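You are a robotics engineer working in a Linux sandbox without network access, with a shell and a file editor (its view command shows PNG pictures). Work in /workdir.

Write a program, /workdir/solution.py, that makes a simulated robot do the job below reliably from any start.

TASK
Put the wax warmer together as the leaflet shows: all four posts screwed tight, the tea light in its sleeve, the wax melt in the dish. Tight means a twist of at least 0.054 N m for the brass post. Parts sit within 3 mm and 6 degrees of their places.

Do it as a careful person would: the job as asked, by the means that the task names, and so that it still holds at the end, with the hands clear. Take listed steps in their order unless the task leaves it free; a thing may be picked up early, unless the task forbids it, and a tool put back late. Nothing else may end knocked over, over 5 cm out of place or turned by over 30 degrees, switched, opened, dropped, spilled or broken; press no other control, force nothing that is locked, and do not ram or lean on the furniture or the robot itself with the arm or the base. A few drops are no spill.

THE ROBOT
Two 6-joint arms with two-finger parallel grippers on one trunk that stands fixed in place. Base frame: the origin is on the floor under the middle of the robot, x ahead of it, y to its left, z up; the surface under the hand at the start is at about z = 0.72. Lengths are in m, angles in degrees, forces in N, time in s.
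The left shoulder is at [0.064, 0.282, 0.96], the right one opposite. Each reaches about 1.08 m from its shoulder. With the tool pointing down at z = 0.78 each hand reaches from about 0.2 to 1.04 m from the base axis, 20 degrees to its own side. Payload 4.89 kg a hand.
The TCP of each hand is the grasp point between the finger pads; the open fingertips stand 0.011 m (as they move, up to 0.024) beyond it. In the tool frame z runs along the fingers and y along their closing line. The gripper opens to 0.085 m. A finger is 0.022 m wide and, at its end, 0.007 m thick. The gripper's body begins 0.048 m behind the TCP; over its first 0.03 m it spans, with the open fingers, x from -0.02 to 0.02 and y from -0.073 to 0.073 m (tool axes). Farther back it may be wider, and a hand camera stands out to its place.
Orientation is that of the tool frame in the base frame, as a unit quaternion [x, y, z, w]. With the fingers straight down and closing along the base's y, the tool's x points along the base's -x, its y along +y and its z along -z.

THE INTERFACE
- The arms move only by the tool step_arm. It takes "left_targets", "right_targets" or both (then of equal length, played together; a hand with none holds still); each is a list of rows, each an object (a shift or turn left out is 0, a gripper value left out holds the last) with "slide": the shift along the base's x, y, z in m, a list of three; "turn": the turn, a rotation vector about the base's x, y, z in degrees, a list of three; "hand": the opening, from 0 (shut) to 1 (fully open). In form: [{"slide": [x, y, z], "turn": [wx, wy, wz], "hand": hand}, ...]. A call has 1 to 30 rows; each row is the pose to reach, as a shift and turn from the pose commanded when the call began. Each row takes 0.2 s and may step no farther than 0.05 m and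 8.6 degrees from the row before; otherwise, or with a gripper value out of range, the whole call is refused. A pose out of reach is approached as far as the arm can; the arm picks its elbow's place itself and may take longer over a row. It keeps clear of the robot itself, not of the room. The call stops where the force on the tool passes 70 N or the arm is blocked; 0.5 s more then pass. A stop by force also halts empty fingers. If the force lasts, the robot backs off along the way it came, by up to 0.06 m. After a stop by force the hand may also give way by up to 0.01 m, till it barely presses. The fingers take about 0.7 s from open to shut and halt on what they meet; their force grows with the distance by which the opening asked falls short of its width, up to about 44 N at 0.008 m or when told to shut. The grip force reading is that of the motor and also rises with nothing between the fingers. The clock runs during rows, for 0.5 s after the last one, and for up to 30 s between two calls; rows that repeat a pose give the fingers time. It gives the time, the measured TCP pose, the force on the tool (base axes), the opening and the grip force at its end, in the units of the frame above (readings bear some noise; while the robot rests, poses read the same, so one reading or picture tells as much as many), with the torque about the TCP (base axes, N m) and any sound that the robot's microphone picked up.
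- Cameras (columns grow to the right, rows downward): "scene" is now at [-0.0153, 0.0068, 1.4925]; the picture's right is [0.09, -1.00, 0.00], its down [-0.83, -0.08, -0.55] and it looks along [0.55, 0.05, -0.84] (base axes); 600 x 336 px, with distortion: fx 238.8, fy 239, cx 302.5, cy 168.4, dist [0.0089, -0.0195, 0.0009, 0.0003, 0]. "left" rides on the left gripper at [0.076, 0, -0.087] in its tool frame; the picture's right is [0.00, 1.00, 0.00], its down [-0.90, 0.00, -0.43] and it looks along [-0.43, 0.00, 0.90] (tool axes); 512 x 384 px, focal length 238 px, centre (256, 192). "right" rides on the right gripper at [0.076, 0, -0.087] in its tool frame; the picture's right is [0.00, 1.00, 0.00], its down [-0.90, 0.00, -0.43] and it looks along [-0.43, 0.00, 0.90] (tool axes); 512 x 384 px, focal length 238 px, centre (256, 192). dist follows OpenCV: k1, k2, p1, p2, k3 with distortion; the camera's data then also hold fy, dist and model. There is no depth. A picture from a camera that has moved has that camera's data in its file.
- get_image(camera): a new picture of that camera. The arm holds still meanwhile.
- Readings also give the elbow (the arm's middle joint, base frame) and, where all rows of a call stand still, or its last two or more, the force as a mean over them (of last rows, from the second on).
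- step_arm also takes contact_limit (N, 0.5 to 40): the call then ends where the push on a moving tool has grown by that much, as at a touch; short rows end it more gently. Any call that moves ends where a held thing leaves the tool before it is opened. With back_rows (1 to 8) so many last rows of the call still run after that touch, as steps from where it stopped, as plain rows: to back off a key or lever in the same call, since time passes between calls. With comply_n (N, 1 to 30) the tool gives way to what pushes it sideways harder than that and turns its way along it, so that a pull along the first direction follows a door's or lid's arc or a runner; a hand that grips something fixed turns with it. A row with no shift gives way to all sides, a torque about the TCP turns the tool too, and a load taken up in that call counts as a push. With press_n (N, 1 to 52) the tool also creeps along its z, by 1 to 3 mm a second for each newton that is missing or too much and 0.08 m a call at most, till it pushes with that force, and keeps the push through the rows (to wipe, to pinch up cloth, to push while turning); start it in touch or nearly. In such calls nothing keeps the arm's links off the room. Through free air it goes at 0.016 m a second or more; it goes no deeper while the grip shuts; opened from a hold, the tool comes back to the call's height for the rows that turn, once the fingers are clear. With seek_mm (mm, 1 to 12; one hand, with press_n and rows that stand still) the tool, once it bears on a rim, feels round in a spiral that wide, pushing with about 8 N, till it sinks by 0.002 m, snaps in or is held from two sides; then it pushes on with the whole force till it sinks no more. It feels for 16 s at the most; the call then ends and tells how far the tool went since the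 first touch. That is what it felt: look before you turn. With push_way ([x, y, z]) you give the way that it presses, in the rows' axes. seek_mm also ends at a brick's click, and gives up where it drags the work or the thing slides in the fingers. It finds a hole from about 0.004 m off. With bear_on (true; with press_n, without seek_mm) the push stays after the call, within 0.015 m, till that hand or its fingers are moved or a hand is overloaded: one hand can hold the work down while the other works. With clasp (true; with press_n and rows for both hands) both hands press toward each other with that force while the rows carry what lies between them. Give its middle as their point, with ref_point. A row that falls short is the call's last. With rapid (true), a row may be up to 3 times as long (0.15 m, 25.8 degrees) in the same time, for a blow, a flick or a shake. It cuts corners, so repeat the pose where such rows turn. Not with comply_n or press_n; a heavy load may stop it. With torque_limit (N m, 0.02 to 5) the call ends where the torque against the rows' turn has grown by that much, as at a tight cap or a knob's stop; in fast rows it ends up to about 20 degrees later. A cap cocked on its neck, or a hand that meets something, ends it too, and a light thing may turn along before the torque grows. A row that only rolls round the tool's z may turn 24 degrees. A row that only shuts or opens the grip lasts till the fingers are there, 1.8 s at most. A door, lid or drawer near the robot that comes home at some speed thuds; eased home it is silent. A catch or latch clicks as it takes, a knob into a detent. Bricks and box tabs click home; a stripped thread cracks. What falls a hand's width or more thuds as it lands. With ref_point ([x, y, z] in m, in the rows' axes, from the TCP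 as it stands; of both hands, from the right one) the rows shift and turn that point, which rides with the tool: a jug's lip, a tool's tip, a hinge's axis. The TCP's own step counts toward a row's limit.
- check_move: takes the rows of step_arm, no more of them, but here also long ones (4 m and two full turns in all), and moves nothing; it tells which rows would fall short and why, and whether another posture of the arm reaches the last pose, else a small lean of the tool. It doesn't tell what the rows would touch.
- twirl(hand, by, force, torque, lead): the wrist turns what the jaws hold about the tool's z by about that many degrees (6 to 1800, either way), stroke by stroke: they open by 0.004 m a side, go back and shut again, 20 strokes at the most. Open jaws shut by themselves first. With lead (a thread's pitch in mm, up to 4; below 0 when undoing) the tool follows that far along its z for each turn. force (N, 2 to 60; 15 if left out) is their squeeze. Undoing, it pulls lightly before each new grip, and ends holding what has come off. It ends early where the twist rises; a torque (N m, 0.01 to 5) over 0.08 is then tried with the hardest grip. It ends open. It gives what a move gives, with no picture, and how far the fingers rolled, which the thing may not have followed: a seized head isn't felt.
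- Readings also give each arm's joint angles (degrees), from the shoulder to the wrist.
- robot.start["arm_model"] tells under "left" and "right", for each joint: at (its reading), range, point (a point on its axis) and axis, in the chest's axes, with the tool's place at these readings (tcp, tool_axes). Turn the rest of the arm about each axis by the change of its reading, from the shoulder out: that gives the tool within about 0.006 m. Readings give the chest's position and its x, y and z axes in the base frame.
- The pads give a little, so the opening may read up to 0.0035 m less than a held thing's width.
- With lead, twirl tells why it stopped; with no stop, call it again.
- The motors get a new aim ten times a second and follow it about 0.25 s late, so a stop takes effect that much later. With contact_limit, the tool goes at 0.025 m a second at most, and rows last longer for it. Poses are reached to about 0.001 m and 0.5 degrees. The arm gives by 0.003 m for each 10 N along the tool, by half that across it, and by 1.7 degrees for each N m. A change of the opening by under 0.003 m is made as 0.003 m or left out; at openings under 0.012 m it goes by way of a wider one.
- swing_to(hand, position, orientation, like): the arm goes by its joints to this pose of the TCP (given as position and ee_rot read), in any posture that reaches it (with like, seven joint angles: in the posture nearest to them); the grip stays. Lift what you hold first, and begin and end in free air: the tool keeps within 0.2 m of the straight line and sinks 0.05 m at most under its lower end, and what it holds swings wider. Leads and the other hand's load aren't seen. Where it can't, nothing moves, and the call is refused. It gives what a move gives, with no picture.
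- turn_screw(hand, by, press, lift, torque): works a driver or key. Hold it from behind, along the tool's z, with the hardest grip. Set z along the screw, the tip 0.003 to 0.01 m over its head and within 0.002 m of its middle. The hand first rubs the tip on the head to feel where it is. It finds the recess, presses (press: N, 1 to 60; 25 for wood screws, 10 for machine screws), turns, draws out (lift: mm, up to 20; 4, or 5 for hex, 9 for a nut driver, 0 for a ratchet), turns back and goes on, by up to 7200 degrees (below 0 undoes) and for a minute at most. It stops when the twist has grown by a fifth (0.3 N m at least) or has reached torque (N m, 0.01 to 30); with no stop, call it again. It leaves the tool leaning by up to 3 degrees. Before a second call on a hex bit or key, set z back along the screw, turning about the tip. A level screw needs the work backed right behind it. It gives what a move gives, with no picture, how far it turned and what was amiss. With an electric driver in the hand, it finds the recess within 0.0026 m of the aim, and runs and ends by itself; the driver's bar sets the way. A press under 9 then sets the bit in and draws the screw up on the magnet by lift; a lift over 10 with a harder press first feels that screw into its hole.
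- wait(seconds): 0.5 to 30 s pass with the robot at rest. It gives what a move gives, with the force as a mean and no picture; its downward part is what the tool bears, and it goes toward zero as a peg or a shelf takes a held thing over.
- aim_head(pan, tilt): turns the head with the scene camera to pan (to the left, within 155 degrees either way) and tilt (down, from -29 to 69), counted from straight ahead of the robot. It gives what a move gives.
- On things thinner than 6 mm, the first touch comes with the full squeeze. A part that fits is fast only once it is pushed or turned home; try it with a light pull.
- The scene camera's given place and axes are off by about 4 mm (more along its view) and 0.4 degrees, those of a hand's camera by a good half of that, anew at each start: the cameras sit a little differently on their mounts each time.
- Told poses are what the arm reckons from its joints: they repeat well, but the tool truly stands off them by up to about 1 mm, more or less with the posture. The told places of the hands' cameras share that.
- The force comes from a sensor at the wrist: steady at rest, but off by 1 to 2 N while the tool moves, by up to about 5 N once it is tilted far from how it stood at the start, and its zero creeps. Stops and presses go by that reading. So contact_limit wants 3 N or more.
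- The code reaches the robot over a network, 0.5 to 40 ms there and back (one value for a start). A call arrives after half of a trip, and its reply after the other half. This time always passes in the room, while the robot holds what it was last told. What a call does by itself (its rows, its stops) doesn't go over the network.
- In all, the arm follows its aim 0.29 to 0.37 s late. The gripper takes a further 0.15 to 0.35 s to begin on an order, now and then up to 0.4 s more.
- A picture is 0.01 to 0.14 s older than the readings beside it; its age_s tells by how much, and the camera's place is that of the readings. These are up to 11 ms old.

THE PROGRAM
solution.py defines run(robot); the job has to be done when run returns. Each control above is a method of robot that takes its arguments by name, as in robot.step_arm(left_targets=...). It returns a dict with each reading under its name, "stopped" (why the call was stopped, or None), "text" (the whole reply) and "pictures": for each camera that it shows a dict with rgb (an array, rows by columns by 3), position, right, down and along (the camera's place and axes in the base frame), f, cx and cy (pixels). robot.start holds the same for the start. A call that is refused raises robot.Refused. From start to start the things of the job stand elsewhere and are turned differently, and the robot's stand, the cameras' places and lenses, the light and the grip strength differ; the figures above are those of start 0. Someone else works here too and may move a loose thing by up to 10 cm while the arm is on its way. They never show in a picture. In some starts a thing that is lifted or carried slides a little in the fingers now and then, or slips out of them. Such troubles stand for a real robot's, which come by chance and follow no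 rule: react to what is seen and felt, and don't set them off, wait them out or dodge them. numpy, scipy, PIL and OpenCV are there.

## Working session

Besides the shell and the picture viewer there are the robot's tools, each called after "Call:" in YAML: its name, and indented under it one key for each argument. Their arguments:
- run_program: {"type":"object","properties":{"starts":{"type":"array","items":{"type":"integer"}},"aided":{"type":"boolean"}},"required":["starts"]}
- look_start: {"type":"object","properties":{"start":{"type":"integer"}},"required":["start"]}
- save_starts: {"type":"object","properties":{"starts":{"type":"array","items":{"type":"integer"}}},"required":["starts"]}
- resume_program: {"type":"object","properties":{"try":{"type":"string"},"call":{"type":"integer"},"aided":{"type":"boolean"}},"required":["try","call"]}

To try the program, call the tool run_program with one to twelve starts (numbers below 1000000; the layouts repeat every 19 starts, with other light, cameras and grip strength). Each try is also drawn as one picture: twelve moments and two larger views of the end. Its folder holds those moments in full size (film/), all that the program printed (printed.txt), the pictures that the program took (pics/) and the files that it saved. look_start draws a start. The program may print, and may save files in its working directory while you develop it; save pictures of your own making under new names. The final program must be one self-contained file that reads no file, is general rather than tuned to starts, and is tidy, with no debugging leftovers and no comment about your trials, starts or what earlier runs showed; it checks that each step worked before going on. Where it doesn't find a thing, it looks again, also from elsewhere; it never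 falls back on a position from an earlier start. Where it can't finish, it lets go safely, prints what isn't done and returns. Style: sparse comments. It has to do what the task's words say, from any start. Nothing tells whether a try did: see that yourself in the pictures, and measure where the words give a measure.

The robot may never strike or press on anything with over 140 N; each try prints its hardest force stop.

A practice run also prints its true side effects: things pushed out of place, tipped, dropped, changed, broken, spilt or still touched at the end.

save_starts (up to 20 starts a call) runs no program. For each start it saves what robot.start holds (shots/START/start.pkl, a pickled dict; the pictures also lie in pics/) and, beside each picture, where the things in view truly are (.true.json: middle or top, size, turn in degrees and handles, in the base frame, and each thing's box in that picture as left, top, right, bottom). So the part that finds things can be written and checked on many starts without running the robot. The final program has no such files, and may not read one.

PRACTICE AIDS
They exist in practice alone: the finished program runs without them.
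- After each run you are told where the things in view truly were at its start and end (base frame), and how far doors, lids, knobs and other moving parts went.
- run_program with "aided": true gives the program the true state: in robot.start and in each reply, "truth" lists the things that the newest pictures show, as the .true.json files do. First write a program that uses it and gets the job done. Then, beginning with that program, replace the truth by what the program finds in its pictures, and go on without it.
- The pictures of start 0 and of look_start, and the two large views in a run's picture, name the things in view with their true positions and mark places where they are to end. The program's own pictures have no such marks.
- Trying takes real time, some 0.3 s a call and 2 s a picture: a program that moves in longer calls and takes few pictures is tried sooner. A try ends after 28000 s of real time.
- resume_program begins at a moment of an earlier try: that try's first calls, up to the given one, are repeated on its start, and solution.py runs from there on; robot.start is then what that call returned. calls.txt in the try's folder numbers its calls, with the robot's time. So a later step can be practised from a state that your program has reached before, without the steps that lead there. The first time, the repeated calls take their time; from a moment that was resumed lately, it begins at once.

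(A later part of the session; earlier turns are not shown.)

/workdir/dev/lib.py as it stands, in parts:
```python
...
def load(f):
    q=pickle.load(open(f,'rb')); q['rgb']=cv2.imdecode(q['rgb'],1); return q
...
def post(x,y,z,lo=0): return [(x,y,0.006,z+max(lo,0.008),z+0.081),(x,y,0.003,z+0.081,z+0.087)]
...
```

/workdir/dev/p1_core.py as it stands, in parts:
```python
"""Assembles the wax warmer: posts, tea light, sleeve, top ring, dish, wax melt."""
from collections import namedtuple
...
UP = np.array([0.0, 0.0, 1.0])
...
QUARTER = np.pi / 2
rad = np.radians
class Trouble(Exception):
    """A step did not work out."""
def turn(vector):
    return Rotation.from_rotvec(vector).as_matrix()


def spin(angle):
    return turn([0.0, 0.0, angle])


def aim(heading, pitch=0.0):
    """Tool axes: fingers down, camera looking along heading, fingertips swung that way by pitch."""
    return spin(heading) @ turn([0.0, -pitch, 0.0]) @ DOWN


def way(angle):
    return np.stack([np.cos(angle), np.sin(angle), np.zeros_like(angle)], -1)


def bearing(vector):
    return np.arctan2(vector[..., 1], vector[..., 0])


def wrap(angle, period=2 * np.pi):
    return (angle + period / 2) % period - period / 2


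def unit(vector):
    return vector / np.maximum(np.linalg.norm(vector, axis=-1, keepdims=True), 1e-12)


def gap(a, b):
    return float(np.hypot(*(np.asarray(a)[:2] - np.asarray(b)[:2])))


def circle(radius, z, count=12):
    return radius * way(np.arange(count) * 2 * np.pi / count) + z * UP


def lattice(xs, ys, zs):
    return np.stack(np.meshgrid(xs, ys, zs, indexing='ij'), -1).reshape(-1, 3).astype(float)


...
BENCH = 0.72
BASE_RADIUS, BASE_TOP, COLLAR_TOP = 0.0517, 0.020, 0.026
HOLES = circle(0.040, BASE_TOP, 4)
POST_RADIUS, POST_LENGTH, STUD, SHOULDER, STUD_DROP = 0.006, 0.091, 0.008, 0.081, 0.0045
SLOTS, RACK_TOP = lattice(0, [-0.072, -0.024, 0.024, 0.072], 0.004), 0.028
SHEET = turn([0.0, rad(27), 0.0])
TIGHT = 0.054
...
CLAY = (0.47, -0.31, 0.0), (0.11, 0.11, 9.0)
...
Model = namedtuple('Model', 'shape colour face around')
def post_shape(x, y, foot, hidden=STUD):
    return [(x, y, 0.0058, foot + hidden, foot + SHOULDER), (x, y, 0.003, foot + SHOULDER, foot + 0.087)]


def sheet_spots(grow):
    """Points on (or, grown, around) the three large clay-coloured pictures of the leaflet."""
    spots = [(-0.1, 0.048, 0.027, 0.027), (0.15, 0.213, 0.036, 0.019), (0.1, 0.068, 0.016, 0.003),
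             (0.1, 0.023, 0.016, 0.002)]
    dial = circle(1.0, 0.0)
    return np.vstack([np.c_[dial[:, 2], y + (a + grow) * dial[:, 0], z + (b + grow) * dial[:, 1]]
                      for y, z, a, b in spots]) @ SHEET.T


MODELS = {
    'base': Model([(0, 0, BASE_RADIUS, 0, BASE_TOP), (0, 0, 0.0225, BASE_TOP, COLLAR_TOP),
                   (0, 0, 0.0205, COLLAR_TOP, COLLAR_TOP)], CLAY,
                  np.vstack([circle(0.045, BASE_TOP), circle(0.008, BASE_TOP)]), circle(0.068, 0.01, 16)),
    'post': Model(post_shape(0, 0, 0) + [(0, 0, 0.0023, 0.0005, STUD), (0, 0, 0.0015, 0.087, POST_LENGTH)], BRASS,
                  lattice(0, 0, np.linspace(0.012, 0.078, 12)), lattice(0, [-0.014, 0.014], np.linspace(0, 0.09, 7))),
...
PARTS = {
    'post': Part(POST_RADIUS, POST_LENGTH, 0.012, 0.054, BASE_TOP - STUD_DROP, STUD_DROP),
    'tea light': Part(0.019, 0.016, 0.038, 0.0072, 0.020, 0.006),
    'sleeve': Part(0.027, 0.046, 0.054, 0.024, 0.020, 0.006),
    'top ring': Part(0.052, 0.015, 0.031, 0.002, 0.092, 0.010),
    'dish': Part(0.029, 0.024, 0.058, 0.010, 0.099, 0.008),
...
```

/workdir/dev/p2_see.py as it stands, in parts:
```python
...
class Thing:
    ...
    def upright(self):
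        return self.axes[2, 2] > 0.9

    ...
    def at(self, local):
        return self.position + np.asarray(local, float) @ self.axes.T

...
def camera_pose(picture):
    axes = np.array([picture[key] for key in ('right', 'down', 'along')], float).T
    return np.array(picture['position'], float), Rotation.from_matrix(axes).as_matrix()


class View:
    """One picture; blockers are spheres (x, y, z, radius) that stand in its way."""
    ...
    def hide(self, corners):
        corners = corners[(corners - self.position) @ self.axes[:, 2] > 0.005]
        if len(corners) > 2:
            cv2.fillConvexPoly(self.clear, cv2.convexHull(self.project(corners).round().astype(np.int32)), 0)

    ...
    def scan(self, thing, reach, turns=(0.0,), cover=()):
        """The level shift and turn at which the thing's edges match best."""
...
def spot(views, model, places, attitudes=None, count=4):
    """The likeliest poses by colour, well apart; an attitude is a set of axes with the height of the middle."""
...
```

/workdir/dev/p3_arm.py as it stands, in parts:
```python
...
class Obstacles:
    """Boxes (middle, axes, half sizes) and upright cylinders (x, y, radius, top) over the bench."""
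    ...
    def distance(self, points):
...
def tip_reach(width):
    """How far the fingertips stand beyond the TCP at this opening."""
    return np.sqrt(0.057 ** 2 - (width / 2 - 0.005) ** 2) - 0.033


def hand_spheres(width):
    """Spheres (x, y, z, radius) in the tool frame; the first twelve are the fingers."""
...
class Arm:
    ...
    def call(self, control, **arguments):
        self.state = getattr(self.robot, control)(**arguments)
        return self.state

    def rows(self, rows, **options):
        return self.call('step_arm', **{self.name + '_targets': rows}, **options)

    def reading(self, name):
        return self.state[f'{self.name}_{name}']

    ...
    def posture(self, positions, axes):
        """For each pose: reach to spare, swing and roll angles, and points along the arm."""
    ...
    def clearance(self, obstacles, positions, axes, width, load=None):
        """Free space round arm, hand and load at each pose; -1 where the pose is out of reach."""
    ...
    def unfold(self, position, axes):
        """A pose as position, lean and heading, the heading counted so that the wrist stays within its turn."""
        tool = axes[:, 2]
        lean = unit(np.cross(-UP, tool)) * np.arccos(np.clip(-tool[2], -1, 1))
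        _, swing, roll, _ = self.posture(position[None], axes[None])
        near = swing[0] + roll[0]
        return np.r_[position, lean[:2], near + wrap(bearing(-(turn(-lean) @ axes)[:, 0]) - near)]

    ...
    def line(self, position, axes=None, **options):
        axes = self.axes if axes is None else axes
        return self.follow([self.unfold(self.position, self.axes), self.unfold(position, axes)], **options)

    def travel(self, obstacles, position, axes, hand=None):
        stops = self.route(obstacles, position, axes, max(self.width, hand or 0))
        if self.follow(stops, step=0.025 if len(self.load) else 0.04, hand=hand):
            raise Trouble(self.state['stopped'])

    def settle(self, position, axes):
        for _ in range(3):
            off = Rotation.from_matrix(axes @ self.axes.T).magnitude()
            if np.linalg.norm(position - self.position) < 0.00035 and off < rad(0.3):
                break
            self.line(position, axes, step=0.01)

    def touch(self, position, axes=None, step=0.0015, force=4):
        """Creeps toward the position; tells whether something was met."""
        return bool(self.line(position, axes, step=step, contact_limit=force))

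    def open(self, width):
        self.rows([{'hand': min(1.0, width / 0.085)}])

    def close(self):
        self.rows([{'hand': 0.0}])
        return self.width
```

```bash
cd /workdir && cat > dev/p4_job.py <<'E'


# ---------------------------------------------------------------- the bench

# The fixed surroundings, as boxes (middle, half sizes) from the rack, which is screwed to the bench.
SURROUNDINGS = [((0.0, 0.0, 0.0), (0.016, 0.096, RACK_TOP)),
                ((0.0, 0.462, 0.28), (0.23, 0.3, 1.0)),
                ((-0.28, 0.457, -0.21), (0.06, 0.3, 0.5)),
                ((0.35, 0.0, 0.28), (0.1, 2.0, 1.0)),
                ((0.016, -0.72, 0.0), (0.06, 0.1, 0.08)),
                ((-0.17, -0.74, 0.0), (0.085, 0.1, 0.045)),
                ((-0.215, -0.6, 0.0), (0.026, 0.036, 0.033))]
BENCH_TOP = (-0.315, 0.2), (-0.66, 0.13)


class Bench:
    """What is known of the room and of the state of the work."""

    def __init__(self):
        self.floor = BENCH
        self.rack = self.leaflet = self.base = None
        self.stock = list(range(len(SLOTS)))
        self.posts = {}
        self.loose = {}
        self.fitted = []

    def places(self, step, inset=0.0):
        xs, ys = (np.arange(low + inset, high - inset, step) for low, high in BENCH_TOP)
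        return lattice(self.rack.position[0] + xs, self.rack.position[1] + ys, self.floor)

    def filled_rack(self):
        shape = [(x, y, 0.0063, RACK_TOP, RACK_TOP) for x, y, _ in SLOTS]
        for slot in self.stock:
            shape += post_shape(*SLOTS[slot], hidden=RACK_TOP - SLOTS[slot, 2])
        return replace(self.rack, model=MODELS['rack']._replace(shape=shape))

    def warmer(self):
        """The base with all that has been put on it."""
        model = MODELS['top ring' if 'top ring' in self.fitted else 'base']
        lift = PARTS['top ring'].seat * ('top ring' in self.fitted) * UP
        shape = list(MODELS['base'].shape)
        for hole, (x, y, z) in enumerate(HOLES):
            if hole in self.posts:
                shape += post_shape(x, y, self.posts[hole])
            else:
                shape += [(x, y, radius, z + 0.0002, z + 0.0002) for radius in (0.0025, 0.005)]
        for name in self.fitted:
            seat = PARTS[name].seat
            shape += [(x, y, radius, bottom + seat, top + seat) for x, y, radius, bottom, top in MODELS[name].shape]
        return replace(self.base, model=Model(shape, CLAY, circle(0.045, 0.018, 16) + lift, model.around[:12] + lift))

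    def seat(self, name, hole=None):
        place = HOLES[hole] * [1, 1, 0] if name == 'post' else np.zeros(3)
        return Thing(MODELS[name], self.base.at(place + PARTS[name].seat * UP), self.base.axes)

    def obstacles(self, skip=None):
        boxes, cylinders = [], []
        if self.rack:
            boxes += [(self.rack.position + middle, np.eye(3), np.array(half)) for middle, half in SURROUNDINGS]
            cylinders += [(*self.rack.at(SLOTS[slot])[:2], POST_RADIUS, self.floor + SLOTS[slot, 2] + POST_LENGTH)
                          for slot in self.stock]
        if self.leaflet:
            boxes.append((self.leaflet.at(SHEET @ [0.02, 0, 0.144]), self.leaflet.axes @ SHEET, np.array([0.02, 0.21, 0.144])))
        for name, thing in self.loose.items():
            if name != skip:
                part = PARTS[name]
                half = np.array([part.radius, part.radius, part.height / 2])
                if thing.upright:
                    cylinders.append((*thing.position[:2], part.radius, thing.position[2] + part.height))
                else:
                    boxes.append((thing.at(half * UP), thing.axes, half))
        if self.base:
            cylinders += [(*self.base.at(HOLES[hole])[:2], POST_RADIUS, self.floor + foot + POST_LENGTH)
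                          for hole, foot in self.posts.items()]
            if skip != 'base':
                cylinders.append((*self.base.position[:2], BASE_RADIUS, self.floor + BASE_TOP))
                cylinders += [(*self.base.position[:2], PARTS[name].radius, self.floor + PARTS[name].seat + PARTS[name].height)
                              for name in self.fitted]
        return Obstacles(self.floor, boxes, cylinders)

    def mask(self, view, warmer=True):
        """Leaves out of a picture what could be taken for a loose part."""
        view.hide(self.leaflet.at(lattice(0, [-0.21, 0.21], [0, 0.3]) @ SHEET.T))
        view.hide(self.rack.at(lattice([-0.018, 0.018], [-0.1, 0.1], [0, RACK_TOP])))
        standing = [self.filled_rack()] + ([self.warmer()] if warmer and self.base else [])
        for thing in standing:
            for x, y, radius, bottom, top in thing.model.shape:
                view.hide(thing.at(np.vstack([circle(radius + 0.002, z) for z in (bottom, top + 0.003)]) + [x, y, 0]))
        return view


# ---------------------------------------------------------------- the job

SEEN = 0.45
HOVER = 0.055
TRIES = 6


class Job:
    def __init__(self, robot):
        self.robot, self.arm, self.bench = robot, Arm(robot, 'right'), Bench()
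        self.lens = np.array([0.076, 0.0, -0.087]), self.arm.axes.T @ camera_pose(robot.start['pictures']['right'])[1]
        self.held = None

    # -- looking

    def look(self):
        arm = self.arm
        picture = self.robot.get_image(camera='right')['pictures']['right']
        spheres = hand_spheres(arm.width)
        spheres = spheres[spheres[:, 2] > -0.09]
        blockers = np.c_[arm.position + spheres[:, :3] @ arm.axes.T, 1.3 * spheres[:, 3]]
        return View(picture, (arm.position + arm.axes @ self.lens[0], arm.axes @ self.lens[1]), blockers)

    def scene(self):
        return View(self.robot.get_image(camera='scene')['pictures']['scene'])

    def overviews(self):
        """Pictures of the bench from one high place after another."""
        for x, y, heading in ((-0.13, -0.22, 0), (-0.1, -0.08, 30), (-0.08, -0.42, -10), (-0.2, -0.25, 0), (-0.05, -0.2, 70)):
            try:
                self.arm.travel(self.bench.obstacles(), self.bench.rack.at([x, y, 0.3]), aim(rad(heading)), hand=0.085)
            except Trouble:
                continue
            yield self.look()

    def find_rack(self):
        """Finds the rack and the leaflet behind it."""
        bench, first = self.bench, View(self.robot.start['pictures']['scene'])
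        places = lattice(np.arange(0.45, 0.95, 0.005), np.arange(-0.1, 0.5, 0.005), BENCH)
        for y, pitch in ((0.02, 25), (0.06, 10), (-0.05, 35)):
            self.arm.travel(bench.obstacles(), np.array([0.49, y, 1.06]), aim(0, rad(pitch)))
            view = self.look()
            for guess in spot([first, view], MODELS['rack'], places, count=3):
                bench.rack = guess
                bench.rack = fit([view], view.scan(bench.filled_rack(), 0.025))
                if bench.rack.support > 0.35:
                    sheet = MODELS['leaflet']
                    places = bench.rack.position + lattice(np.arange(0.02, 0.12, 0.003), np.arange(-0.32, -0.06, 0.003), 0)
                    turns = [(spin(angle), sheet.face.mean(0)[2]) for angle in rad(np.arange(-8.0, 8.5))]
                    for bench.leaflet in spot([first, view], sheet, places + sheet.face.mean(0) * [1, 1, 0], turns, 1):
                        return
            bench.rack = None
        raise Trouble('the rack or the leaflet is not to be seen')

    def guesses(self, name, view):
        bench = self.bench
        places = bench.places(0.004)
        for other, thing in bench.loose.items():
            if other != name and thing.support > 0.7:
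                places = places[np.linalg.norm(places - thing.position, axis=1) > PARTS[other].radius + 0.005]
        return [guess for guess in spot([view], MODELS[name], places) if guess.support > 0.25]

    def survey(self, view=None):
        """Notes where the loose parts lie."""
        bench = self.bench
        view = bench.mask(view or next(self.overviews()))
        for name in ('top ring', 'wax melt', 'dish', 'tea light', 'sleeve'):
            if name not in bench.fitted:
                for guess in self.guesses(name, view)[:1]:
                    bench.loose[name] = guess

    def sight(self, thing, cover=(), turns=(0.0,)):
        """The thing as a close picture shows it at or about its last place; None if it is not there."""
        view = self.look()
        found = fit([view], view.scan(thing, 0.015, turns, cover), cover=cover)
        if found.support < SEEN:
            places = thing.position * [1, 1, 0] + lattice(*[np.arange(-0.13, 0.13, 0.004)] * 2, thing.position[2])
            for guess in spot([view], thing.model, places, count=2):
                turns = rad(np.arange(0, 360, 4.0)) if len(turns) > 1 else turns
                found = fit([view], view.scan(guess, 0.012, turns, cover), cover=cover)
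                if found.support > SEEN + 0.05:
                    return found
            return None
        return found

    def sight_warmer(self):
        """Brings the base's place up to date; tells whether it was still where the arm took it to be."""
        bench, arm, before = self.bench, self.arm, self.bench.base
        cover = [self.carried()] if self.held else []
        for x, y in ((0, 0), (0.05, 0), (-0.03, 0.08), (-0.03, -0.08), (-0.1, 0)):
            if x or y:
                arm.travel(bench.obstacles(), before.position + [x, y, 0.2], aim(bearing(before.position - arm.root)))
                cover = [self.carried()] if self.held else []
            found = self.sight(bench.warmer(), cover, rad([-4, -2, 0, 2, 4]))
            if found:
                bench.base = found
                return not (x or y) and gap(found.position, before.position) < 0.01 and abs(wrap(found.yaw - before.yaw)) < 0.2
        raise Trouble('the base is not to be seen')

    def calibrate(self):
        """Finds the base, and from four views of it the camera's true seat on the hand and the bench's height."""
        bench, arm = self.bench, self.arm
        for view in self.overviews():
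            bench.base = None
            self.survey(view)
            for guess in spot([view], MODELS['base'], bench.places(0.004), count=2):
                bench.base, sightings = guess, []
                for roll, pitch, height in ((0, -25, 0.09), (-100, 0, 0.08), (0, 30, 0.07), (100, 0, 0.08)) * 3:
                    heading = bearing(bench.base.position - arm.root) + rad(roll)
                    arm.travel(bench.obstacles(), bench.base.position + height * UP, aim(heading, rad(pitch)))
                    view = self.look()
                    found = fit([view], view.scan(bench.warmer(), 0.015, rad(np.arange(-45, 45, 3.0))), rise=0.005)
                    if found.support < SEEN:
                        break
                    bench.base = replace(found, position=np.r_[found.position[:2], bench.floor])
                    sightings = sightings[-3:] + [(view, found)]
                    if len(sightings) == 4:
                        mount, base, misfit = calibrate(sightings)
                        if misfit < 3:
                            self.lens = self.lens[0] + self.lens[1] @ mount[:3], self.lens[1] @ turn(mount[3:])
                            bench.base, bench.floor = base, base.position[2]
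                            bench.rack.position[2] = bench.floor
                            return
        raise Trouble('the base is not to be seen')

    # -- handling

    def carried(self):
        """The held thing, in the base frame."""
        arm = self.arm
        return Thing(self.held.model, arm.position + arm.axes @ self.held.position, arm.axes @ self.held.axes)

    def check_hold(self, name):
        if self.arm.width < PARTS[name].grip - 0.005:
            raise Trouble(f'the {name} has left the fingers')

    def best(self, obstacles, positions, axes, costs, width, heights):
        """Which of the poses is cheapest, given enough room at these heights over it; also that room."""
        arm, positions, axes = self.arm, np.array(positions), np.array(axes)
        room = np.min([arm.clearance(obstacles, positions + height * UP, axes, width, load=np.zeros((0, 4)))
                       for height in heights], axis=0)
        merit = 100 * np.minimum(room, 0.025) + 200 * np.minimum(room, 0.006) - 0.1 * np.abs(arm.posture(positions, axes)[2])
        choice = int(np.argmax(merit - costs))
        if room[choice] < -0.015:
            raise Trouble('there is no room for the hand')
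        return choice, room[choice]

    def plan_grasp(self, name, thing):
        """The thing, turned to suit the grasp; the grasp in its frame; and the opening to go in with."""
        part, ring = PARTS[name], name == 'top ring'
        pitches = [0] if ring else range(30, 70, 5) if name == 'post' else [0, 15, 25, 35, 45, 52, -15, -25, -35, -45]
        options, costs = [], []
        for pitch in pitches:
            axes = aim(QUARTER / 2, rad(pitch))
            position = (part.tips + 0.008) * UP + (0.008 - tip_reach(part.grip)) * axes[:, 2] + 0.0364 * ring * axes[:, 1]
            for angle in np.arange(0, 360, 90 if ring else 5):
                turned = replace(thing, axes=thing.axes @ spin(rad(angle)))
                frame = turned.axes @ axes
                lowest = (turned.at(position) + tip_reach(part.grip) * frame[:, 2])[2] - 0.011 * abs(frame[2, 0])
                lift = max(0.0, self.bench.floor + 0.0012 - lowest)
                options.append((turned, position + lift * turned.axes[2], axes))
                costs.append(0.04 * abs(pitch) + 2 * (pitch != 0) + 100 * lift + 0.1 * (3 - np.trace(frame.T @ self.arm.axes)))
        poses = [turned.at(position) for turned, position, _ in options], [turned.axes @ axes for turned, _, axes in options]
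        for spare in (0.016 if ring or name == 'post' else 0.024, 0.01):
            choice, room = self.best(self.bench.obstacles(name), *poses, np.array(costs), part.grip + spare, (0, 0.025, HOVER))
            if room > 0.01:
                break
        return *options[choice], part.grip + spare

    def pick(self, name, thing, sight):
        """Takes the thing up; sight tells where a close picture shows it."""
        arm, bench, part = self.arm, self.bench, PARTS[name]
        for _ in range(4):
            thing, position, axes, width = self.plan_grasp(name, thing)
            arm.travel(bench.obstacles(), thing.at(position) + HOVER * UP, thing.axes @ axes, hand=width + 0.03 * (name != 'post'))
            planned, thing = thing, sight(thing)
            if thing is None:
                raise Trouble(f'the {name} is not where it seemed to be')
            bench.loose[name] = thing
            if gap(planned.position, thing.position) < 0.008 and np.trace(planned.axes.T @ thing.axes) > 2.98:
                break
        else:
            raise Trouble(f'the {name} does not stay in one place')
        goal, frame = thing.at(position), thing.axes @ axes
        arm.line(goal + 0.04 * UP, frame, hand=width)
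        arm.settle(goal + 0.04 * UP, frame)
        if arm.touch(goal, frame, step=0.005, force=6):
            raise Trouble(f'the fingers met something on their way round the {name}')
        arm.settle(goal, frame)
        if abs(arm.close() - part.grip) > 0.004:
            raise Trouble(f'the fingers did not close on the {name}')
        foot = (thing.position - arm.position) @ arm.axes
        self.held = Thing(thing.model, np.r_[foot[0], -position @ axes[:, 1], foot[2]], arm.axes.T @ thing.axes)
        rings = [circle(max(0.0, part.radius - 0.007), z, 12 if part.radius > 0.01 else 1)
                 for z in np.linspace(0.007, part.height - 0.007, 1 + int(part.height / 0.014))]
        arm.load = np.pad(self.held.at(np.vstack(rings)), ((0, 0), (0, 1)), constant_values=0.008)
        del bench.loose[name]
        arm.line(arm.position + 0.045 * UP, frame, step=0.012)
        self.check_hold(name)

    def pose_for(self, position, axes):
        """The tool's pose that puts the held thing there."""
        frame = axes @ self.held.axes.T
        return position - frame @ self.held.position, frame

    def release(self, name, rise):
        arm = self.arm
        arm.open(PARTS[name].grip + (0.018 if name == 'post' else 0.008))
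        self.held, arm.load = None, arm.load[:0]
        arm.line(arm.position + rise * UP, step=0.015)

    def set_down(self, name):
        """Puts the held thing on a free, handy spot of the bench: a post on its side, anything else upright."""
        arm, bench, part = self.arm, self.bench, PARTS[name]
        obstacles, now = bench.obstacles(), self.carried()
        places = bench.places(0.025, inset=0.07)
        places = places[(places[:, 0] < bench.rack.position[0] - 0.04)]
        room = obstacles.distance(places + 0.005 * UP)
        places = places[room >= min(0.09, np.quantile(room, 0.9))]
        attitude, shift = np.eye(3), np.zeros(3)
        if name == 'post':
            attitude, shift = spin(QUARTER / 2) @ turn([0, QUARTER, 0]) @ spin(-QUARTER / 2), np.array([0, 0, part.radius])
        options = [(place + shift, spin(angle) @ attitude) for place in places for angle in rad(np.arange(0, 360, 20.0))]
        poses = [self.pose_for(*option) for option in options]
        costs = [5 * gap(place, now.position) + 2 * gap(place, arm.root) + 0.2 * (3 - np.trace(frame.T @ arm.axes))
                 for (place, _), (_, frame) in zip(options, poses)]
        choice, _ = self.best(obstacles, *zip(*poses), np.array(costs), part.grip + 0.01, (0.01, HOVER))
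        position, axes = poses[choice]
        arm.travel(obstacles, position + 0.03 * UP, axes)
        self.check_hold(name)
        arm.touch(position - 0.006 * UP, axes, step=0.002)
        self.release(name, HOVER)
        bench.loose[name] = Thing(MODELS[name], *options[choice])

    def feel_in(self, name, position, axes):
        """Lowers the held thing into its seat, which lies lower than the rim round it."""
        arm, rim = self.arm, PARTS[name].rim
        around = bearing(axes[:, 1])
        shifts = [np.zeros(3), 0.0032 * way(around), np.zeros(3), *(0.0018 * way(around + QUARTER + k * np.pi / 3) for k in (0, 3, 1, 4, 2, 5))]
        level, start = rim, 0.018
        for shift in shifts:
            arm.settle(position + shift + start * UP, axes)
            met = arm.touch(position + shift - 0.005 * UP, axes)
            self.check_hold(name)
            if not met:
                raise Trouble(f'the {name} met nothing')
            height = arm.position[2] - position[2]
            level = max(level, height)
            if height < level - rim / 2 or name == 'wax melt':
                return
            start = height + rim + 0.003
            arm.line(np.r_[arm.position[:2], position[2] + start], axes, step=0.006)
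        raise Trouble(f'the {name} does not go in')

    def place(self, name, hole=None):
        arm, bench, part = self.arm, self.bench, PARTS[name]
        above = 0.03 if name == 'post' else max(0.103 - part.seat, 0.008) + 0.025
        angles = rad(np.arange(0, 360, 10.0 if name == 'post' else 90.0))
        for _ in range(4):
            seat = bench.seat(name, hole)
            poses = [self.pose_for(seat.position, seat.axes @ spin(angle)) for angle in angles]
            costs = [0.2 * (3 - np.trace(frame.T @ arm.axes)) for _, frame in poses]
            choice, _ = self.best(bench.obstacles('base'), *zip(*poses), np.array(costs), part.grip + 0.01, (0, above))
            position, axes = poses[choice]
            arm.travel(bench.obstacles(), position + above * UP - 0.8 * part.radius * unit(axes[:, 0] * [1, 1, 0]), axes)
            self.check_hold(name)
            if self.sight_warmer():
                break
        else:
            raise Trouble('the base does not stay in one place')
        seat = bench.seat(name, hole)
        position, axes = self.pose_for(seat.position, seat.axes @ spin(angles[choice]))
        arm.line(position + above * UP, axes, step=0.015)
        arm.settle(position + above * UP, axes)
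        if arm.touch(position + (0.018 + part.rim) * UP, axes, step=0.005, force=5):
            self.check_hold(name)
        self.feel_in(name, position, axes)
        self.release(name, 0.045 if name == 'post' else above + 0.02)

    # -- the posts

    def sight_slot(self, post):
        """The post that stands in the rack where this one is taken to be."""
        bench, view = self.bench, self.look()
        slot = int(np.argmin(np.linalg.norm(bench.rack.at(SLOTS) - post.position, axis=1)))
        rack = bench.filled_rack()
        rack.model.shape.extend(post_shape(*SLOTS[slot], hidden=RACK_TOP - SLOTS[slot, 2]))
        rack = fit([view], view.scan(rack, 0.012))
        if rack.support < SEEN:
            return None
        bench.rack = rack
        return replace(post, position=rack.at(SLOTS[slot]))

    def set_post(self):
        arm, bench = self.arm, self.bench
        if not self.held:
            if len(bench.stock) + len(bench.posts) < len(HOLES):
                raise Trouble('a post is lost')
            slot = bench.stock.pop(0)
            bench.loose['post'] = Thing(MODELS['post'], bench.rack.at(SLOTS[slot]), np.eye(3))
            self.pick('post', bench.loose['post'], self.sight_slot)
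        hole = max(set(range(len(HOLES))) - set(bench.posts), key=lambda k: bench.base.at(HOLES[k]) @ arm.axes[:, 2])
        self.place('post', hole)
        bench.posts[hole] = PARTS['post'].seat
        return hole

    def twist(self):
        """The twist on the tool against tightening, as a mean of readings."""
        return np.mean([self.arm.call('wait', seconds=0.5)[self.arm.name + '_moment'][2] for _ in range(5)])

    def tighten(self, hole):
        arm, bench = self.arm, self.bench
        rolls = rad(np.arange(162, -163, -9.0))
        for _ in range(4):
            grasp = bench.seat('post', hole).position + (SHOULDER - 0.024 + tip_reach(0.012)) * UP
            headings = arm.posture(grasp[None], aim(0)[None])[1][0] + rolls
            foot = bench.posts.pop(hole)
            room = arm.clearance(bench.obstacles(), [grasp] * len(rolls), [aim(heading) for heading in headings], 0.022)
            bench.posts[hole] = foot
            free = max(np.split(np.arange(len(rolls)), np.flatnonzero(room < 0.006)), key=len)
            free = free[room[free] >= 0.006]
            if len(free) < 10:
                raise Trouble('there is no room to turn the post')
            first, last = headings[free[0]], headings[free[-1]]
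            arm.travel(bench.obstacles(), grasp + 0.04 * UP, aim(first), hand=0.03)
            if self.sight_warmer():
                break
        else:
            raise Trouble('the base does not stay in one place')
        grasp = bench.seat('post', hole).position + (SHOULDER - 0.024 + tip_reach(0.012)) * UP
        arm.settle(grasp + 0.04 * UP, aim(first))
        if arm.touch(grasp, aim(first), step=0.005, force=6):
            raise Trouble('the fingers met something on their way round the post')
        arm.settle(grasp, aim(first))
        self.screw(first, last)
        bench.posts[hole] = BASE_TOP - STUD
        arm.open(0.03)
        arm.line(arm.position + 0.05 * UP)

    def screw(self, first, last):
        """Turns the post between the fingers in, stroke by stroke from the first heading to the last."""
        arm, zero, turned = self.arm, self.twist(), 0.0

        def heading():
            return np.degrees(arm.unfold(arm.position, arm.axes)[5])

        def grip(need):
            if heading() - np.degrees(last) < need:
                arm.open(0.022)
                back = np.degrees(first) - heading()
                arm.rows([{'turn': [0, 0, angle]} for angle in [*np.linspace(0, back, int(back / 23) + 2)[1:], back]])
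            if arm.width > 0.016 and abs(arm.close() - PARTS['post'].grip) > 0.004:
                raise Trouble('the fingers did not close on the post')

        for _ in range(40):
            grip(50)
            before, (step, limit) = heading(), (23, 0.07) if turned < 1150 else (11, 0.05)
            angles = np.arange(step, before - np.degrees(last) + 3, step)
            stopped = arm.rows([{'turn': [0, 0, -angle]} for angle in angles], torque_limit=limit, press_n=5)['stopped']
            turned += before - heading()
            if stopped or turned > 1600:
                grip(35)
                twists = []
                for _ in range(10):
                    arm.rows([{'turn': [0, 0, -3]}] * 2, press_n=6)
                    twists.append(arm.reading('moment')[2] - zero)
                    if len(twists) > 2 and not 0.025 < np.mean(twists[-3:]) < 1.7 * TIGHT:
                        break
                if self.twist() - zero > 1.15 * TIGHT:
                    return
            if turned > 2600:
                break
        raise Trouble('the post does not come tight')

    # -- the other parts

    def sight_part(self, name):
        turns = rad(np.arange(-45, 45, 3.0)) if name == 'top ring' else (0.0,)
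        return lambda thing: self.sight(thing, [self.bench.warmer()], turns)

    def on_warmer(self, name):
        """The part as it is seen on the warmer, or None."""
        arm, bench = self.arm, self.bench
        for _ in range(3):
            heading = bearing(-arm.axes[:, 0])
            arm.travel(bench.obstacles(), bench.base.position + 0.17 * UP + 0.01 * way(heading), aim(heading), hand=0.085)
            view, seat = self.look(), bench.seat(name)
            found = fit([view], view.scan(seat, 0.02))
            warmer = fit([view], view.scan(bench.warmer(), 0.005, cover=[found]), cover=[found])
            if warmer.support > 0.3:
                bench.base = warmer
                return found if found.support > SEEN else None
            self.sight_warmer()
        return None

    def fit_part(self, name):
        bench = self.bench
        while not self.held:
            if name not in bench.loose or gap(bench.loose[name].position, bench.base.position) > BASE_RADIUS:
                self.survey()
            self.pick(name, bench.loose[name], self.sight_part(name))
            if self.held.axes[2, 2] > -0.99:
                self.set_down(name)
        self.place(name)
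        found = self.on_warmer(name)
        if not found or gap(found.position, bench.base.position) > 0.0025:
            raise Trouble(f'the {name} is not in its seat')
        bench.fitted.append(name)

    def regroup(self, name):
        """Gets the hand clear after a trouble."""
        arm = self.arm
        if self.held and arm.width < PARTS[name].grip - 0.005:
            self.held, arm.load = None, arm.load[:0]
        if not self.held:
            arm.open(arm.width + 0.012)
        arm.line(np.r_[arm.position[:2], max(arm.position[2], self.bench.floor + 0.14)], step=0.015)

    def persist(self, name, step, *arguments):
        for tried in range(1, TRIES + 1):
            try:
                return step(*arguments)
            except Trouble as trouble:
                print(f'{name}: {trouble}')
                self.regroup(name)
        raise Trouble(f'gave up on the {name}')


def run(robot):
    job = Job(robot)
    try:
        Arm(robot, 'left').line(np.array([0.22, 0.22, 1.08]), aim(0), step=0.04)
        job.find_rack()
        job.calibrate()
        for _ in HOLES:
            job.persist('post', job.tighten, job.persist('post', job.set_post))
        for name in list(PARTS)[1:]:
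            job.persist(name, job.fit_part, name)
        print('The wax warmer is assembled.')
    except (Trouble, robot.Refused) as trouble:
        print(f'Not done: {trouble}')
E
cat > dev/wrap.py <<'E'


# ---- dev wrapper
import pickle, traceback, sys
_LOG = []
_N = {'tea light': 'tea light', 'sleeve': 'amber glass sleeve', 'top ring': 'top ring', 'dish': 'melt dish', 'wax melt': 'wax melt', 'base': 'warmer base', 'post': 'brass post'}
np.set_printoptions(precision=1, suppress=True, linewidth=220)
class _D: n = 0; truth = []; job = None; last = {}
def log(*a):
    t = _D.job.arm.state['t'] if _D.job else 0
    with open('log.txt', 'a') as f: f.write('%6.1f ' % t + ' '.join(str(x) for x in a) + '\n')
_print = print
def print(*a):
    log('PRINT', *a); _print(*a)
class _R:
    def __init__(s, r): s.r = r; s.start = r.start; s.Refused = r.Refused; s.calls = 0
    def __getattr__(s, k):
        def f(**a):
            r = getattr(s.r, k)(**a); s.calls += 1
            if k == 'get_image':
                cam = a['camera']; q = dict(r['pictures'][cam]); q['truth'] = _D.truth = r.get('truth', []); j = _D.job
                q['state'] = {x: v for x, v in j.arm.state.items() if x not in ('pictures', 'arm_model', 'truth')}
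                q['rgb'] = cv2.imencode('.png', q['rgb'])[1]; q['lens'] = j.lens; q['job'] = _dump(j)
                tag = 'scene' if cam == 'scene' else '_'.join(fr.name for fr in traceback.extract_stack()[-5:-2] if fr.name not in ('w', 'f', '<lambda>', 'look', 'persist'))
                pickle.dump(q, open('%03d_%s.pkl' % (_D.n, tag), 'wb')); log('pic', _D.n, tag, 'call', s.calls); _D.n += 1
                for t in _D.truth:
                    if t['name'] in _N.values() and t['name'] != 'brass post' or 'leaflet' in t['name']:
                        o = _D.last.get(t['name'])
                        if o and gap(o['centre'], t['centre']) > 0.006: log('   truth moved', t['name'], o['centre'], t['centre'], o.get('yaw'), t.get('yaw'), 'tilt', t.get('tilt'))
                        _D.last[t['name']] = t
                    elif t['name'] == 'brass post' and t.get('tilt', 0) > 4: log('   truth post', t['centre'], t['tilt'])
            elif r.get('stopped') and 'contact_limit' not in a and 'torque_limit' not in a: log('STOP', r['stopped'], 'call', s.calls)
            return r
        return f
def _dump(j):
    T = lambda t: t and (t.position, t.axes, t.support)
    b = j.bench
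    return dict(floor=b.floor, rack=T(b.rack), leaflet=T(b.leaflet), base=T(b.base), stock=list(b.stock), posts=dict(b.posts), loose={k: T(v) for k, v in b.loose.items()}, fitted=list(b.fitted), held=T(j.held))
def _err(t):
    if not isinstance(t, Thing): return t
    c = [x for x in _D.truth if x['name'] in _N.values()]
    s = 's%.2f %s' % (t.support, np.round(t.position * 1000, 1))
    if c:
        x = min(c, key=lambda x: gap(x['centre'], t.position) + (1 if (x['name'] == 'warmer base') != (len(t.model.shape) > 8) else 0))
        s += ' %s err %s yaw %.0f' % (x['name'], (t.position - x['centre'])[:2] * 1000, np.degrees(wrap(t.yaw - rad(x['yaw'] + 45), QUARTER)))
    return s
def _trace(cls, name, after):
    f = getattr(cls, name)
    def w(s, *a, **k):
        r = f(s, *a, **k); log(name, after(s, a, r)); return r
    setattr(cls, name, w)
_fit = fit
def fit(*a, **k):
    r = _fit(*a, **k); log('     fit', _err(r)); return r
_trace(Job, 'find_rack', lambda s, a, r: (s.bench.rack.position * 1000, round(s.bench.rack.support, 2), s.bench.leaflet.position * 1000, round(np.degrees(s.bench.leaflet.yaw)), round(s.bench.leaflet.support, 2),
       [(np.r_[t['centre'][:2], 0] - 0.094 * way(rad(t['yaw'] + 90)), t['yaw'] + 90) for t in _D.truth if t['name'] == 'wax warmer leaflet' and 0]))
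_trace(Job, 'calibrate', lambda s, a, r: ((s.lens[0] - [0.076, 0, -0.087]) * 1000, round(s.bench.floor, 4)))
_trace(Job, 'survey', lambda s, a, r: '; '.join(k + ' ' + _err(v) for k, v in s.bench.loose.items()))
_trace(Job, 'best', lambda s, a, r: 'room %.3f tool %s heading %.0f' % (r[1], np.round(np.array(a[2][r[0]])[:, 2] * 10), np.degrees(bearing(-np.array(a[2][r[0]])[:, 0]))))
_trace(Arm, 'touch', lambda s, a, r: (r, (s.position - a[0]) * 1000, s.reading('ft_force'), s.width))
_trace(Arm, 'close', lambda s, a, r: (r, s.reading('finger_force')))
_trace(Job, 'twist', lambda s, a, r: round(r, 3))
_trace(Job, 'pick', lambda s, a, r: a[0]); _trace(Job, 'place', lambda s, a, r: a); _trace(Job, 'set_down', lambda s, a, r: a)
_rows = Arm.rows
def _rows2(s, rows, **k):
    r = _rows(s, rows, **k)
    if 'press_n' in k: log('   turn', len(rows), rows[-1]['turn'][2], bool(r['stopped']), 'h %.0f' % np.degrees(s.unfold(s.position, s.axes)[5]), 'M', s.reading('moment')[2], 'z %.4f' % s.position[2], s.reading('ft_force'))
    return r
Arm.rows = _rows2
_init = Job.__init__
def _init2(s, robot): _init(s, robot); _D.job = s
Job.__init__ = _init2
_run = run
def run(robot):
    try: _run(_R(robot))
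    except Exception: log(traceback.format_exc()); _print(traceback.format_exc()[-400:])
E
cat > dev/build.sh <<'E'
#!/bin/bash
cd /workdir; cat dev/p1_core.py dev/p2_see.py dev/p3_arm.py dev/p4_job.py > solution.py
for f in "$@"; do cat $f >> solution.py; done
python3 -m py_compile solution.py && wc -l solution.py
E
chmod +x dev/build.sh
cat > /tmp/short.py <<'E'
Job.tighten = lambda s, hole: (_ for _ in ()).throw(KeyboardInterrupt if 0 else SystemError('end'))
E
dev/build.sh dev/wrap.py /tmp/short.py
```

```text
1163 solution.py
```

Call:
run_program:
  starts: [0,7,18]
  aided: true

```text
start 0: the program ran to its end; ended at 68 s after 35 calls; force stops 0; side effects: none; picture: runs/014_start0/film.png
truly, at the start (base frame, m): warmer base middle [0.434, 0.095, 0.733], turned -151.0 degrees; tea light middle [0.506, 0.206, 0.728], turned -92.0 degrees; amber glass sleeve middle [0.428, 0.34, 0.743], turned 150.0 degrees; top ring middle [0.433, -0.129, 0.727], turned 106.0 degrees; melt dish middle [0.465, -0.252, 0.732], turned 168.0 degrees; wax melt middle [0.554, -0.022, 0.73], turned -80.0 degrees; brass post middle [0.59, 0.337, 0.769], turned -90.0 degrees; brass post middle [0.59, 0.289, 0.769], turned -90.0 degrees; brass post middle [0.59, 0.241, 0.769], turned -90.0 degrees; brass post middle [0.59, 0.193, 0.769], turned -90.0 degrees; wax warmer leaflet middle [0.724, 0.145, 0.848], turned -94.0 degrees; address label middle [0.568, -0.415, 0.795], turned -90.0 degrees; wax melt box middle [0.375, -0.335, 0.736], turned -88.0 degrees; label feeder middle [0.606, -0.415, 0.757], turned -90.0 degrees; cedar candle tin middle [0.46, -0.41, 0.741], turned -90.0 degrees; pigment jar middle [0.53, 0.703, 0.884], turned -90.0 degrees
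truly, at the end (base frame, m): warmer base middle [0.434, 0.096, 0.733], turned -151.0 degrees; tea light middle [0.506, 0.206, 0.728], turned -92.0 degrees; amber glass sleeve middle [0.428, 0.34, 0.743], turned 150.0 degrees; top ring middle [0.433, -0.129, 0.727], turned 106.0 degrees; melt dish middle [0.465, -0.252, 0.732], turned 168.0 degrees; wax melt middle [0.554, -0.022, 0.73], turned -80.0 degrees; brass post middle [0.59, 0.337, 0.769], turned -90.0 degrees; brass post middle [0.59, 0.289, 0.769], turned -90.0 degrees; brass post middle [0.59, 0.241, 0.769], turned -90.0 degrees; brass post middle [0.445, 0.135, 0.781], turned -106.0 degrees; wax warmer leaflet middle [0.724, 0.145, 0.848], turned -94.0 degrees
, line 1163, in <lambda>
    Job.tighten = lambda s, hole: (_ for _ in ()).throw(KeyboardInterrupt if 0 else SystemError('end'))
                                  ~~~~~~~~~~~~~~~~~~~~~^^^^^^^^^^^^^^^^^^^^^^^^^^^^^^^^^^^^^^^^^^^^^^^^
  File "solution.py", line 1163, in <genexpr>
    Job.tighten = lambda s, hole: (_ for _ in ()).throw(KeyboardInterrupt if 0 else SystemError('end'))
SystemError: end

start 7: the program ran to its end; ended at 70 s after 38 calls; force stops 0; side effects: none; picture: runs/014_start7/film.png
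truly, at the start (base frame, m): warmer base middle [0.563, 0.121, 0.733], turned -28.0 degrees; tea light middle [0.609, 0.265, 0.728], turned 42.0 degrees; amber glass sleeve middle [0.689, 0.177, 0.743], turned 117.0 degrees; top ring middle [0.703, -0.058, 0.727], turned -77.0 degrees; melt dish middle [0.585, -0.163, 0.732], turned -48.0 degrees; wax melt middle [0.682, -0.157, 0.73], turned 77.0 degrees; brass post middle [0.79, 0.287, 0.769], turned -90.0 degrees; brass post middle [0.79, 0.239, 0.769], turned -90.0 degrees; brass post middle [0.79, 0.191, 0.769], turned -90.0 degrees; brass post middle [0.79, 0.143, 0.769], turned -90.0 degrees; lid middle [0.73, 0.653, 0.929], turned -90.0 degrees; pigment jar middle [0.73, 0.653, 0.884], turned -90.0 degrees; wax melt box middle [0.575, -0.385, 0.736], turned -88.0 degrees; brown apron middle [0.48, 0.679, 0.74], its own corners [[0.461, 0.911, 0.435], [0.474, 0.445, 0.435], [0.499, 0.429, 0.494], [0.496, 0.936, 0.491]], 7% lying open
truly, at the end (base frame, m): warmer base middle [0.563, 0.121, 0.733], turned -29.0 degrees; tea light middle [0.609, 0.265, 0.728], turned 42.0 degrees; amber glass sleeve middle [0.689, 0.177, 0.743], turned 117.0 degrees; top ring middle [0.703, -0.058, 0.727], turned -77.0 degrees; melt dish middle [0.585, -0.163, 0.732], turned -48.0 degrees; wax melt middle [0.682, -0.157, 0.73], turned 77.0 degrees; brass post middle [0.79, 0.287, 0.769], turned -90.0 degrees; brass post middle [0.79, 0.239, 0.769], turned -90.0 degrees; brass post middle [0.79, 0.191, 0.769], turned -90.0 degrees; brass post middle [0.551, 0.159, 0.781], turned -108.0 degrees; wax warmer leaflet middle [0.936, -0.066, 0.848], turned -93.0 degrees
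, line 1163, in <lambda>
    Job.tighten = lambda s, hole: (_ for _ in ()).throw(KeyboardInterrupt if 0 else SystemError('end'))
                                  ~~~~~~~~~~~~~~~~~~~~~^^^^^^^^^^^^^^^^^^^^^^^^^^^^^^^^^^^^^^^^^^^^^^^^
  File "solution.py", line 1163, in <genexpr>
    Job.tighten = lambda s, hole: (_ for _ in ()).throw(KeyboardInterrupt if 0 else SystemError('end'))
SystemError: end

start 18: the program ran to its end; ended at 84 s after 46 calls; force stops 0; side effects: none; picture: runs/014_start18/film.png
truly, at the start (base frame, m): warmer base middle [0.439, 0.128, 0.733], turned 169.0 degrees; tea light middle [0.378, 0.343, 0.728], turned 66.0 degrees; amber glass sleeve middle [0.683, 0.391, 0.743], turned -29.0 degrees; top ring middle [0.477, -0.095, 0.727], turned -75.0 degrees; melt dish middle [0.348, -0.037, 0.732], turned 167.0 degrees; wax melt middle [0.401, -0.202, 0.73], turned -88.0 degrees; brass post middle [0.59, 0.387, 0.769], turned -90.0 degrees; brass post middle [0.59, 0.339, 0.769], turned -90.0 degrees; brass post middle [0.59, 0.291, 0.769], turned -90.0 degrees; brass post middle [0.59, 0.243, 0.769], turned -90.0 degrees; wax warmer leaflet middle [0.744, 0.089, 0.848], turned -91.0 degrees; address label middle [0.568, -0.365, 0.795], turned -90.0 degrees; wax melt box middle [0.375, -0.285, 0.736], turned -88.0 degrees; label feeder middle [0.606, -0.365, 0.757], turned -90.0 degrees
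truly, at the end (base frame, m): warmer base middle [0.439, 0.129, 0.733], turned 169.0 degrees; tea light middle [0.378, 0.343, 0.728], turned 66.0 degrees; amber glass sleeve middle [0.683, 0.391, 0.743], turned -29.0 degrees; top ring middle [0.477, -0.095, 0.727], turned -75.0 degrees; melt dish middle [0.348, -0.037, 0.732], turned 167.0 degrees; wax melt middle [0.401, -0.202, 0.73], turned -88.0 degrees; brass post middle [0.59, 0.387, 0.769], turned -90.0 degrees; brass post middle [0.59, 0.339, 0.769], turned -90.0 degrees; brass post middle [0.59, 0.291, 0.769], turned -90.0 degrees; brass post middle [0.417, 0.162, 0.781], turned -105.0 degrees; wax warmer leaflet middle [0.744, 0.089, 0.848], turned -91.0 degrees
, line 1163, in <lambda>
    Job.tighten = lambda s, hole: (_ for _ in ()).throw(KeyboardInterrupt if 0 else SystemError('end'))
                                  ~~~~~~~~~~~~~~~~~~~~~^^^^^^^^^^^^^^^^^^^^^^^^^^^^^^^^^^^^^^^^^^^^^^^^
  File "solution.py", line 1163, in <genexpr>
    Job.tighten = lambda s, hole: (_ for _ in ()).throw(KeyboardInterrupt if 0 else SystemError('end'))
SystemError: end
```

```bash
cd /workdir; cat runs/014_start0/log.txt | cut -c1-260 | head -40; echo; cut -c1-330 runs/014_start18/log.txt | head -52
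```

```text
   4.1 pic 0 run_find_rack call 3
   4.1      fit s0.78 [587.7 264.2 720. ] warmer base err [153.7 169.2] yaw 16
   4.1 find_rack (array([587.7, 264.2, 720. ]), 0.78, array([629.4, 151.9, 720. ]), -5, 0.51, [])
   7.7 pic 1 calibrate_overviews call 5
   7.7 survey top ring s0.95 [ 432.7 -127.8  720. ] top ring err [-0.3  1.2] yaw 29; wax melt s0.93 [560.7 -23.8 720. ] wax melt err [ 6.7 -1.8] yaw 35; dish s0.81 [ 464.7 -255.8  720. ] melt dish err [-0.3 -3.8] yaw -33; tea light s0.67 [500.7 208.2 720. ] te
  11.7 pic 2 run_calibrate call 7
  11.7      fit s0.82 [434.4  94.4 720.2] warmer base err [ 0.4 -0.6] yaw 0
  17.2 pic 3 run_calibrate call 9
  17.2      fit s0.71 [433.3  95.3 720.6] warmer base err [-0.7  0.3] yaw 0
  23.6 pic 4 run_calibrate call 11
  23.6      fit s0.65 [433.5  92.8 720. ] warmer base err [-0.5 -2.2] yaw 0
  31.1 pic 5 run_calibrate call 13
  31.1      fit s0.80 [435.4  94.6 720.5] warmer base err [ 1.4 -0.4] yaw 0
  31.1 calibrate (array([-0.5,  0.7,  2.3]), np.float64(0.7184))
  31.1 best room 0.026 tool [-1.  5. -9.] heading 105
  36.2 pic 6 pick_sight_slot call 15
  36.2      fit s0.71 [589.8 264.4 718.4] warmer base err [155.8 169.4] yaw 16
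  40.3 touch (False, array([-0.1, -0.2, -0.2]), [0.8, 1.7, 1.4], 0.0279)
  45.7 close (0.012, 44.0)
  47.6 pick post
  47.6 best room 0.081 tool [ 0.  5. -9.] heading 89
  50.1 pic 7 place_sight_warmer_sight call 24
  50.1      fit s0.77 [434.1  95.4 718.4] warmer base err [0.1 0.4] yaw 0
  57.1 touch (False, array([-0.7,  0.2,  0. ]), [-0.1, 0.3, 0.6], 0.012)
  64.6 touch (True, array([0. , 0.3, 5.2]), [1.3, 1.4, 1.7], 0.012)
  67.8 place ('post', 1)
  67.8 Traceback (most recent call last):
  File "solution.py", line 1161, in run
    try: _run(_R(robot))
         ~~~~^^^^^^^^^^^
  File "solution.py", line 1081, in run
    job.persist('post', job.tighten, job.persist('post', job.set_post))
    ~~~~~~~~~~~^^^^^^^^^^^^^^^^^^^^^^^^^^^^^^^^^^^^^^^^^^^^^^^^^^^^^^^^
  File "solution.py", line 1067, in persist
    return step(*arguments)
  File "solution.py", line 1163, in <lambda>
    Job.tighten = lambda s, hole: (_ for _ in ()).throw(KeyboardInterrupt if 0 else SystemError('end'))
                                  ~~~~~~~~~~~~~~~~~~~~~^^^^^^^^^^^^^^^^^^^^^^^^^^^^^^^^^^^^^^^^^^^^^^^^
  File "solution.py", line 1163, in <genexpr>
    Job.tighten = lambda s, hole: (_ for _ in ()).throw(KeyboardInterrupt if 0 else SystemError('end'))

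   4.0 pic 0 run_find_rack call 3
   4.0      fit s0.69 [589.7 313.4 720. ] warmer base err [150.7 185.4] yaw -34
   4.0 find_rack (array([589.7, 313.4, 720. ]), 0.69, array([652.6,  90.8, 720. ]), -2, 0.45, [])
   7.6 pic 1 calibrate_overviews call 5
   7.6 survey top ring s0.95 [478.7 -90.6 720. ] top ring err [1.7 4.4] yaw 30; wax melt s0.97 [ 406.7 -202.6  720. ] wax melt err [ 5.7 -0.6] yaw 43; dish s0.69 [346.7 -34.6 720. ] melt dish err [-1.3  2.4] yaw -32; tea light s0.75 [378.7 345.4 720. ] tea light err [0.7 2.4] yaw -21; sleeve s0.49 [418.7 437.4 720. ] tea light e
  11.8 pic 2 run_calibrate call 7
  11.8      fit s0.76 [438.1 127.9 716.5] warmer base err [-0.9 -0.1] yaw 1
  17.3 pic 3 run_calibrate call 9
  17.3      fit s0.70 [438.9 128.1 716.9] warmer base err [-0.1  0.1] yaw 1
  23.6 pic 4 run_calibrate call 11
  23.6      fit s0.61 [439.6 129.5 717.4] warmer base err [0.6 1.5] yaw 1
  31.1 pic 5 run_calibrate call 13
  31.1      fit s0.77 [438.4 128.6 716.7] warmer base err [-0.6  0.6] yaw 0
  31.1 calibrate (array([ 0.7,  0.2, -2. ]), np.float64(0.7189))
  31.1 best room 0.025 tool [-2.  5. -9.] heading 115
  35.9 pic 6 pick_sight_slot call 15
  35.9      fit s0.76 [589.8 315.2 719.1] warmer base err [150.8 187.2] yaw -34
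  44.0 touch (False, array([ 0.6, -0.5, -0.1]), [-1.5, -0.6, 1.1], 0.0285)
  49.3 close (0.012, 32.8)
  51.2 pick post
  51.2 best room 0.096 tool [-1.  5. -9.] heading 99
  53.9 pic 7 place_sight_warmer_sight call 27
  53.9      fit s0.70 [438.8 129.  718.9] warmer base err [-0.2  1. ] yaw 0
  60.8 touch (False, array([-0.1,  0. , -0.1]), [-1.5, -0.4, 0.1], 0.012)
  65.2 touch (True, array([-0.1,  0. ,  8.5]), [-1.2, -1.9, -0.2], 0.012)
  72.5 touch (True, array([ 0.1, -0.3,  9.7]), [-0.8, -0.6, 2.0], 0.012)
  80.6 touch (True, array([0.3, 0.2, 5.1]), [-1.3, -1.2, 3.5], 0.012)
  83.8 place ('post', 1)
  83.8 Traceback (most recent call last):
  File "solution.py", line 1161, in run
    try: _run(_R(robot))
         ~~~~^^^^^^^^^^^
  File "solution.py", line 1081, in run
    job.persist('post', job.tighten, job.persist('post', job.set_post))
    ~~~~~~~~~~~^^^^^^^^^^^^^^^^^^^^^^^^^^^^^^^^^^^^^^^^^^^^^^^^^^^^^^^^
  File "solution.py", line 1067, in persist
    return step(*arguments)
  File "solution.py", line 1163, in <lambda>
    Job.tighten = lambda s, hole: (_ for _ in ()).throw(KeyboardInterrupt if 0 else SystemError('end'))
                                  ~~~~~~~~~~~~~~~~~~~~~^^^^^^^^^^^^^^^^^^^^^^^^^^^^^^^^^^^^^^^^^^^^^^^^
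  File "solution.py", line 1163, in <genexpr>
    Job.tighten = lambda s, hole: (_ for _ in ()).throw(KeyboardInterrupt if 0 else SystemError('end'))
SystemError: end
```

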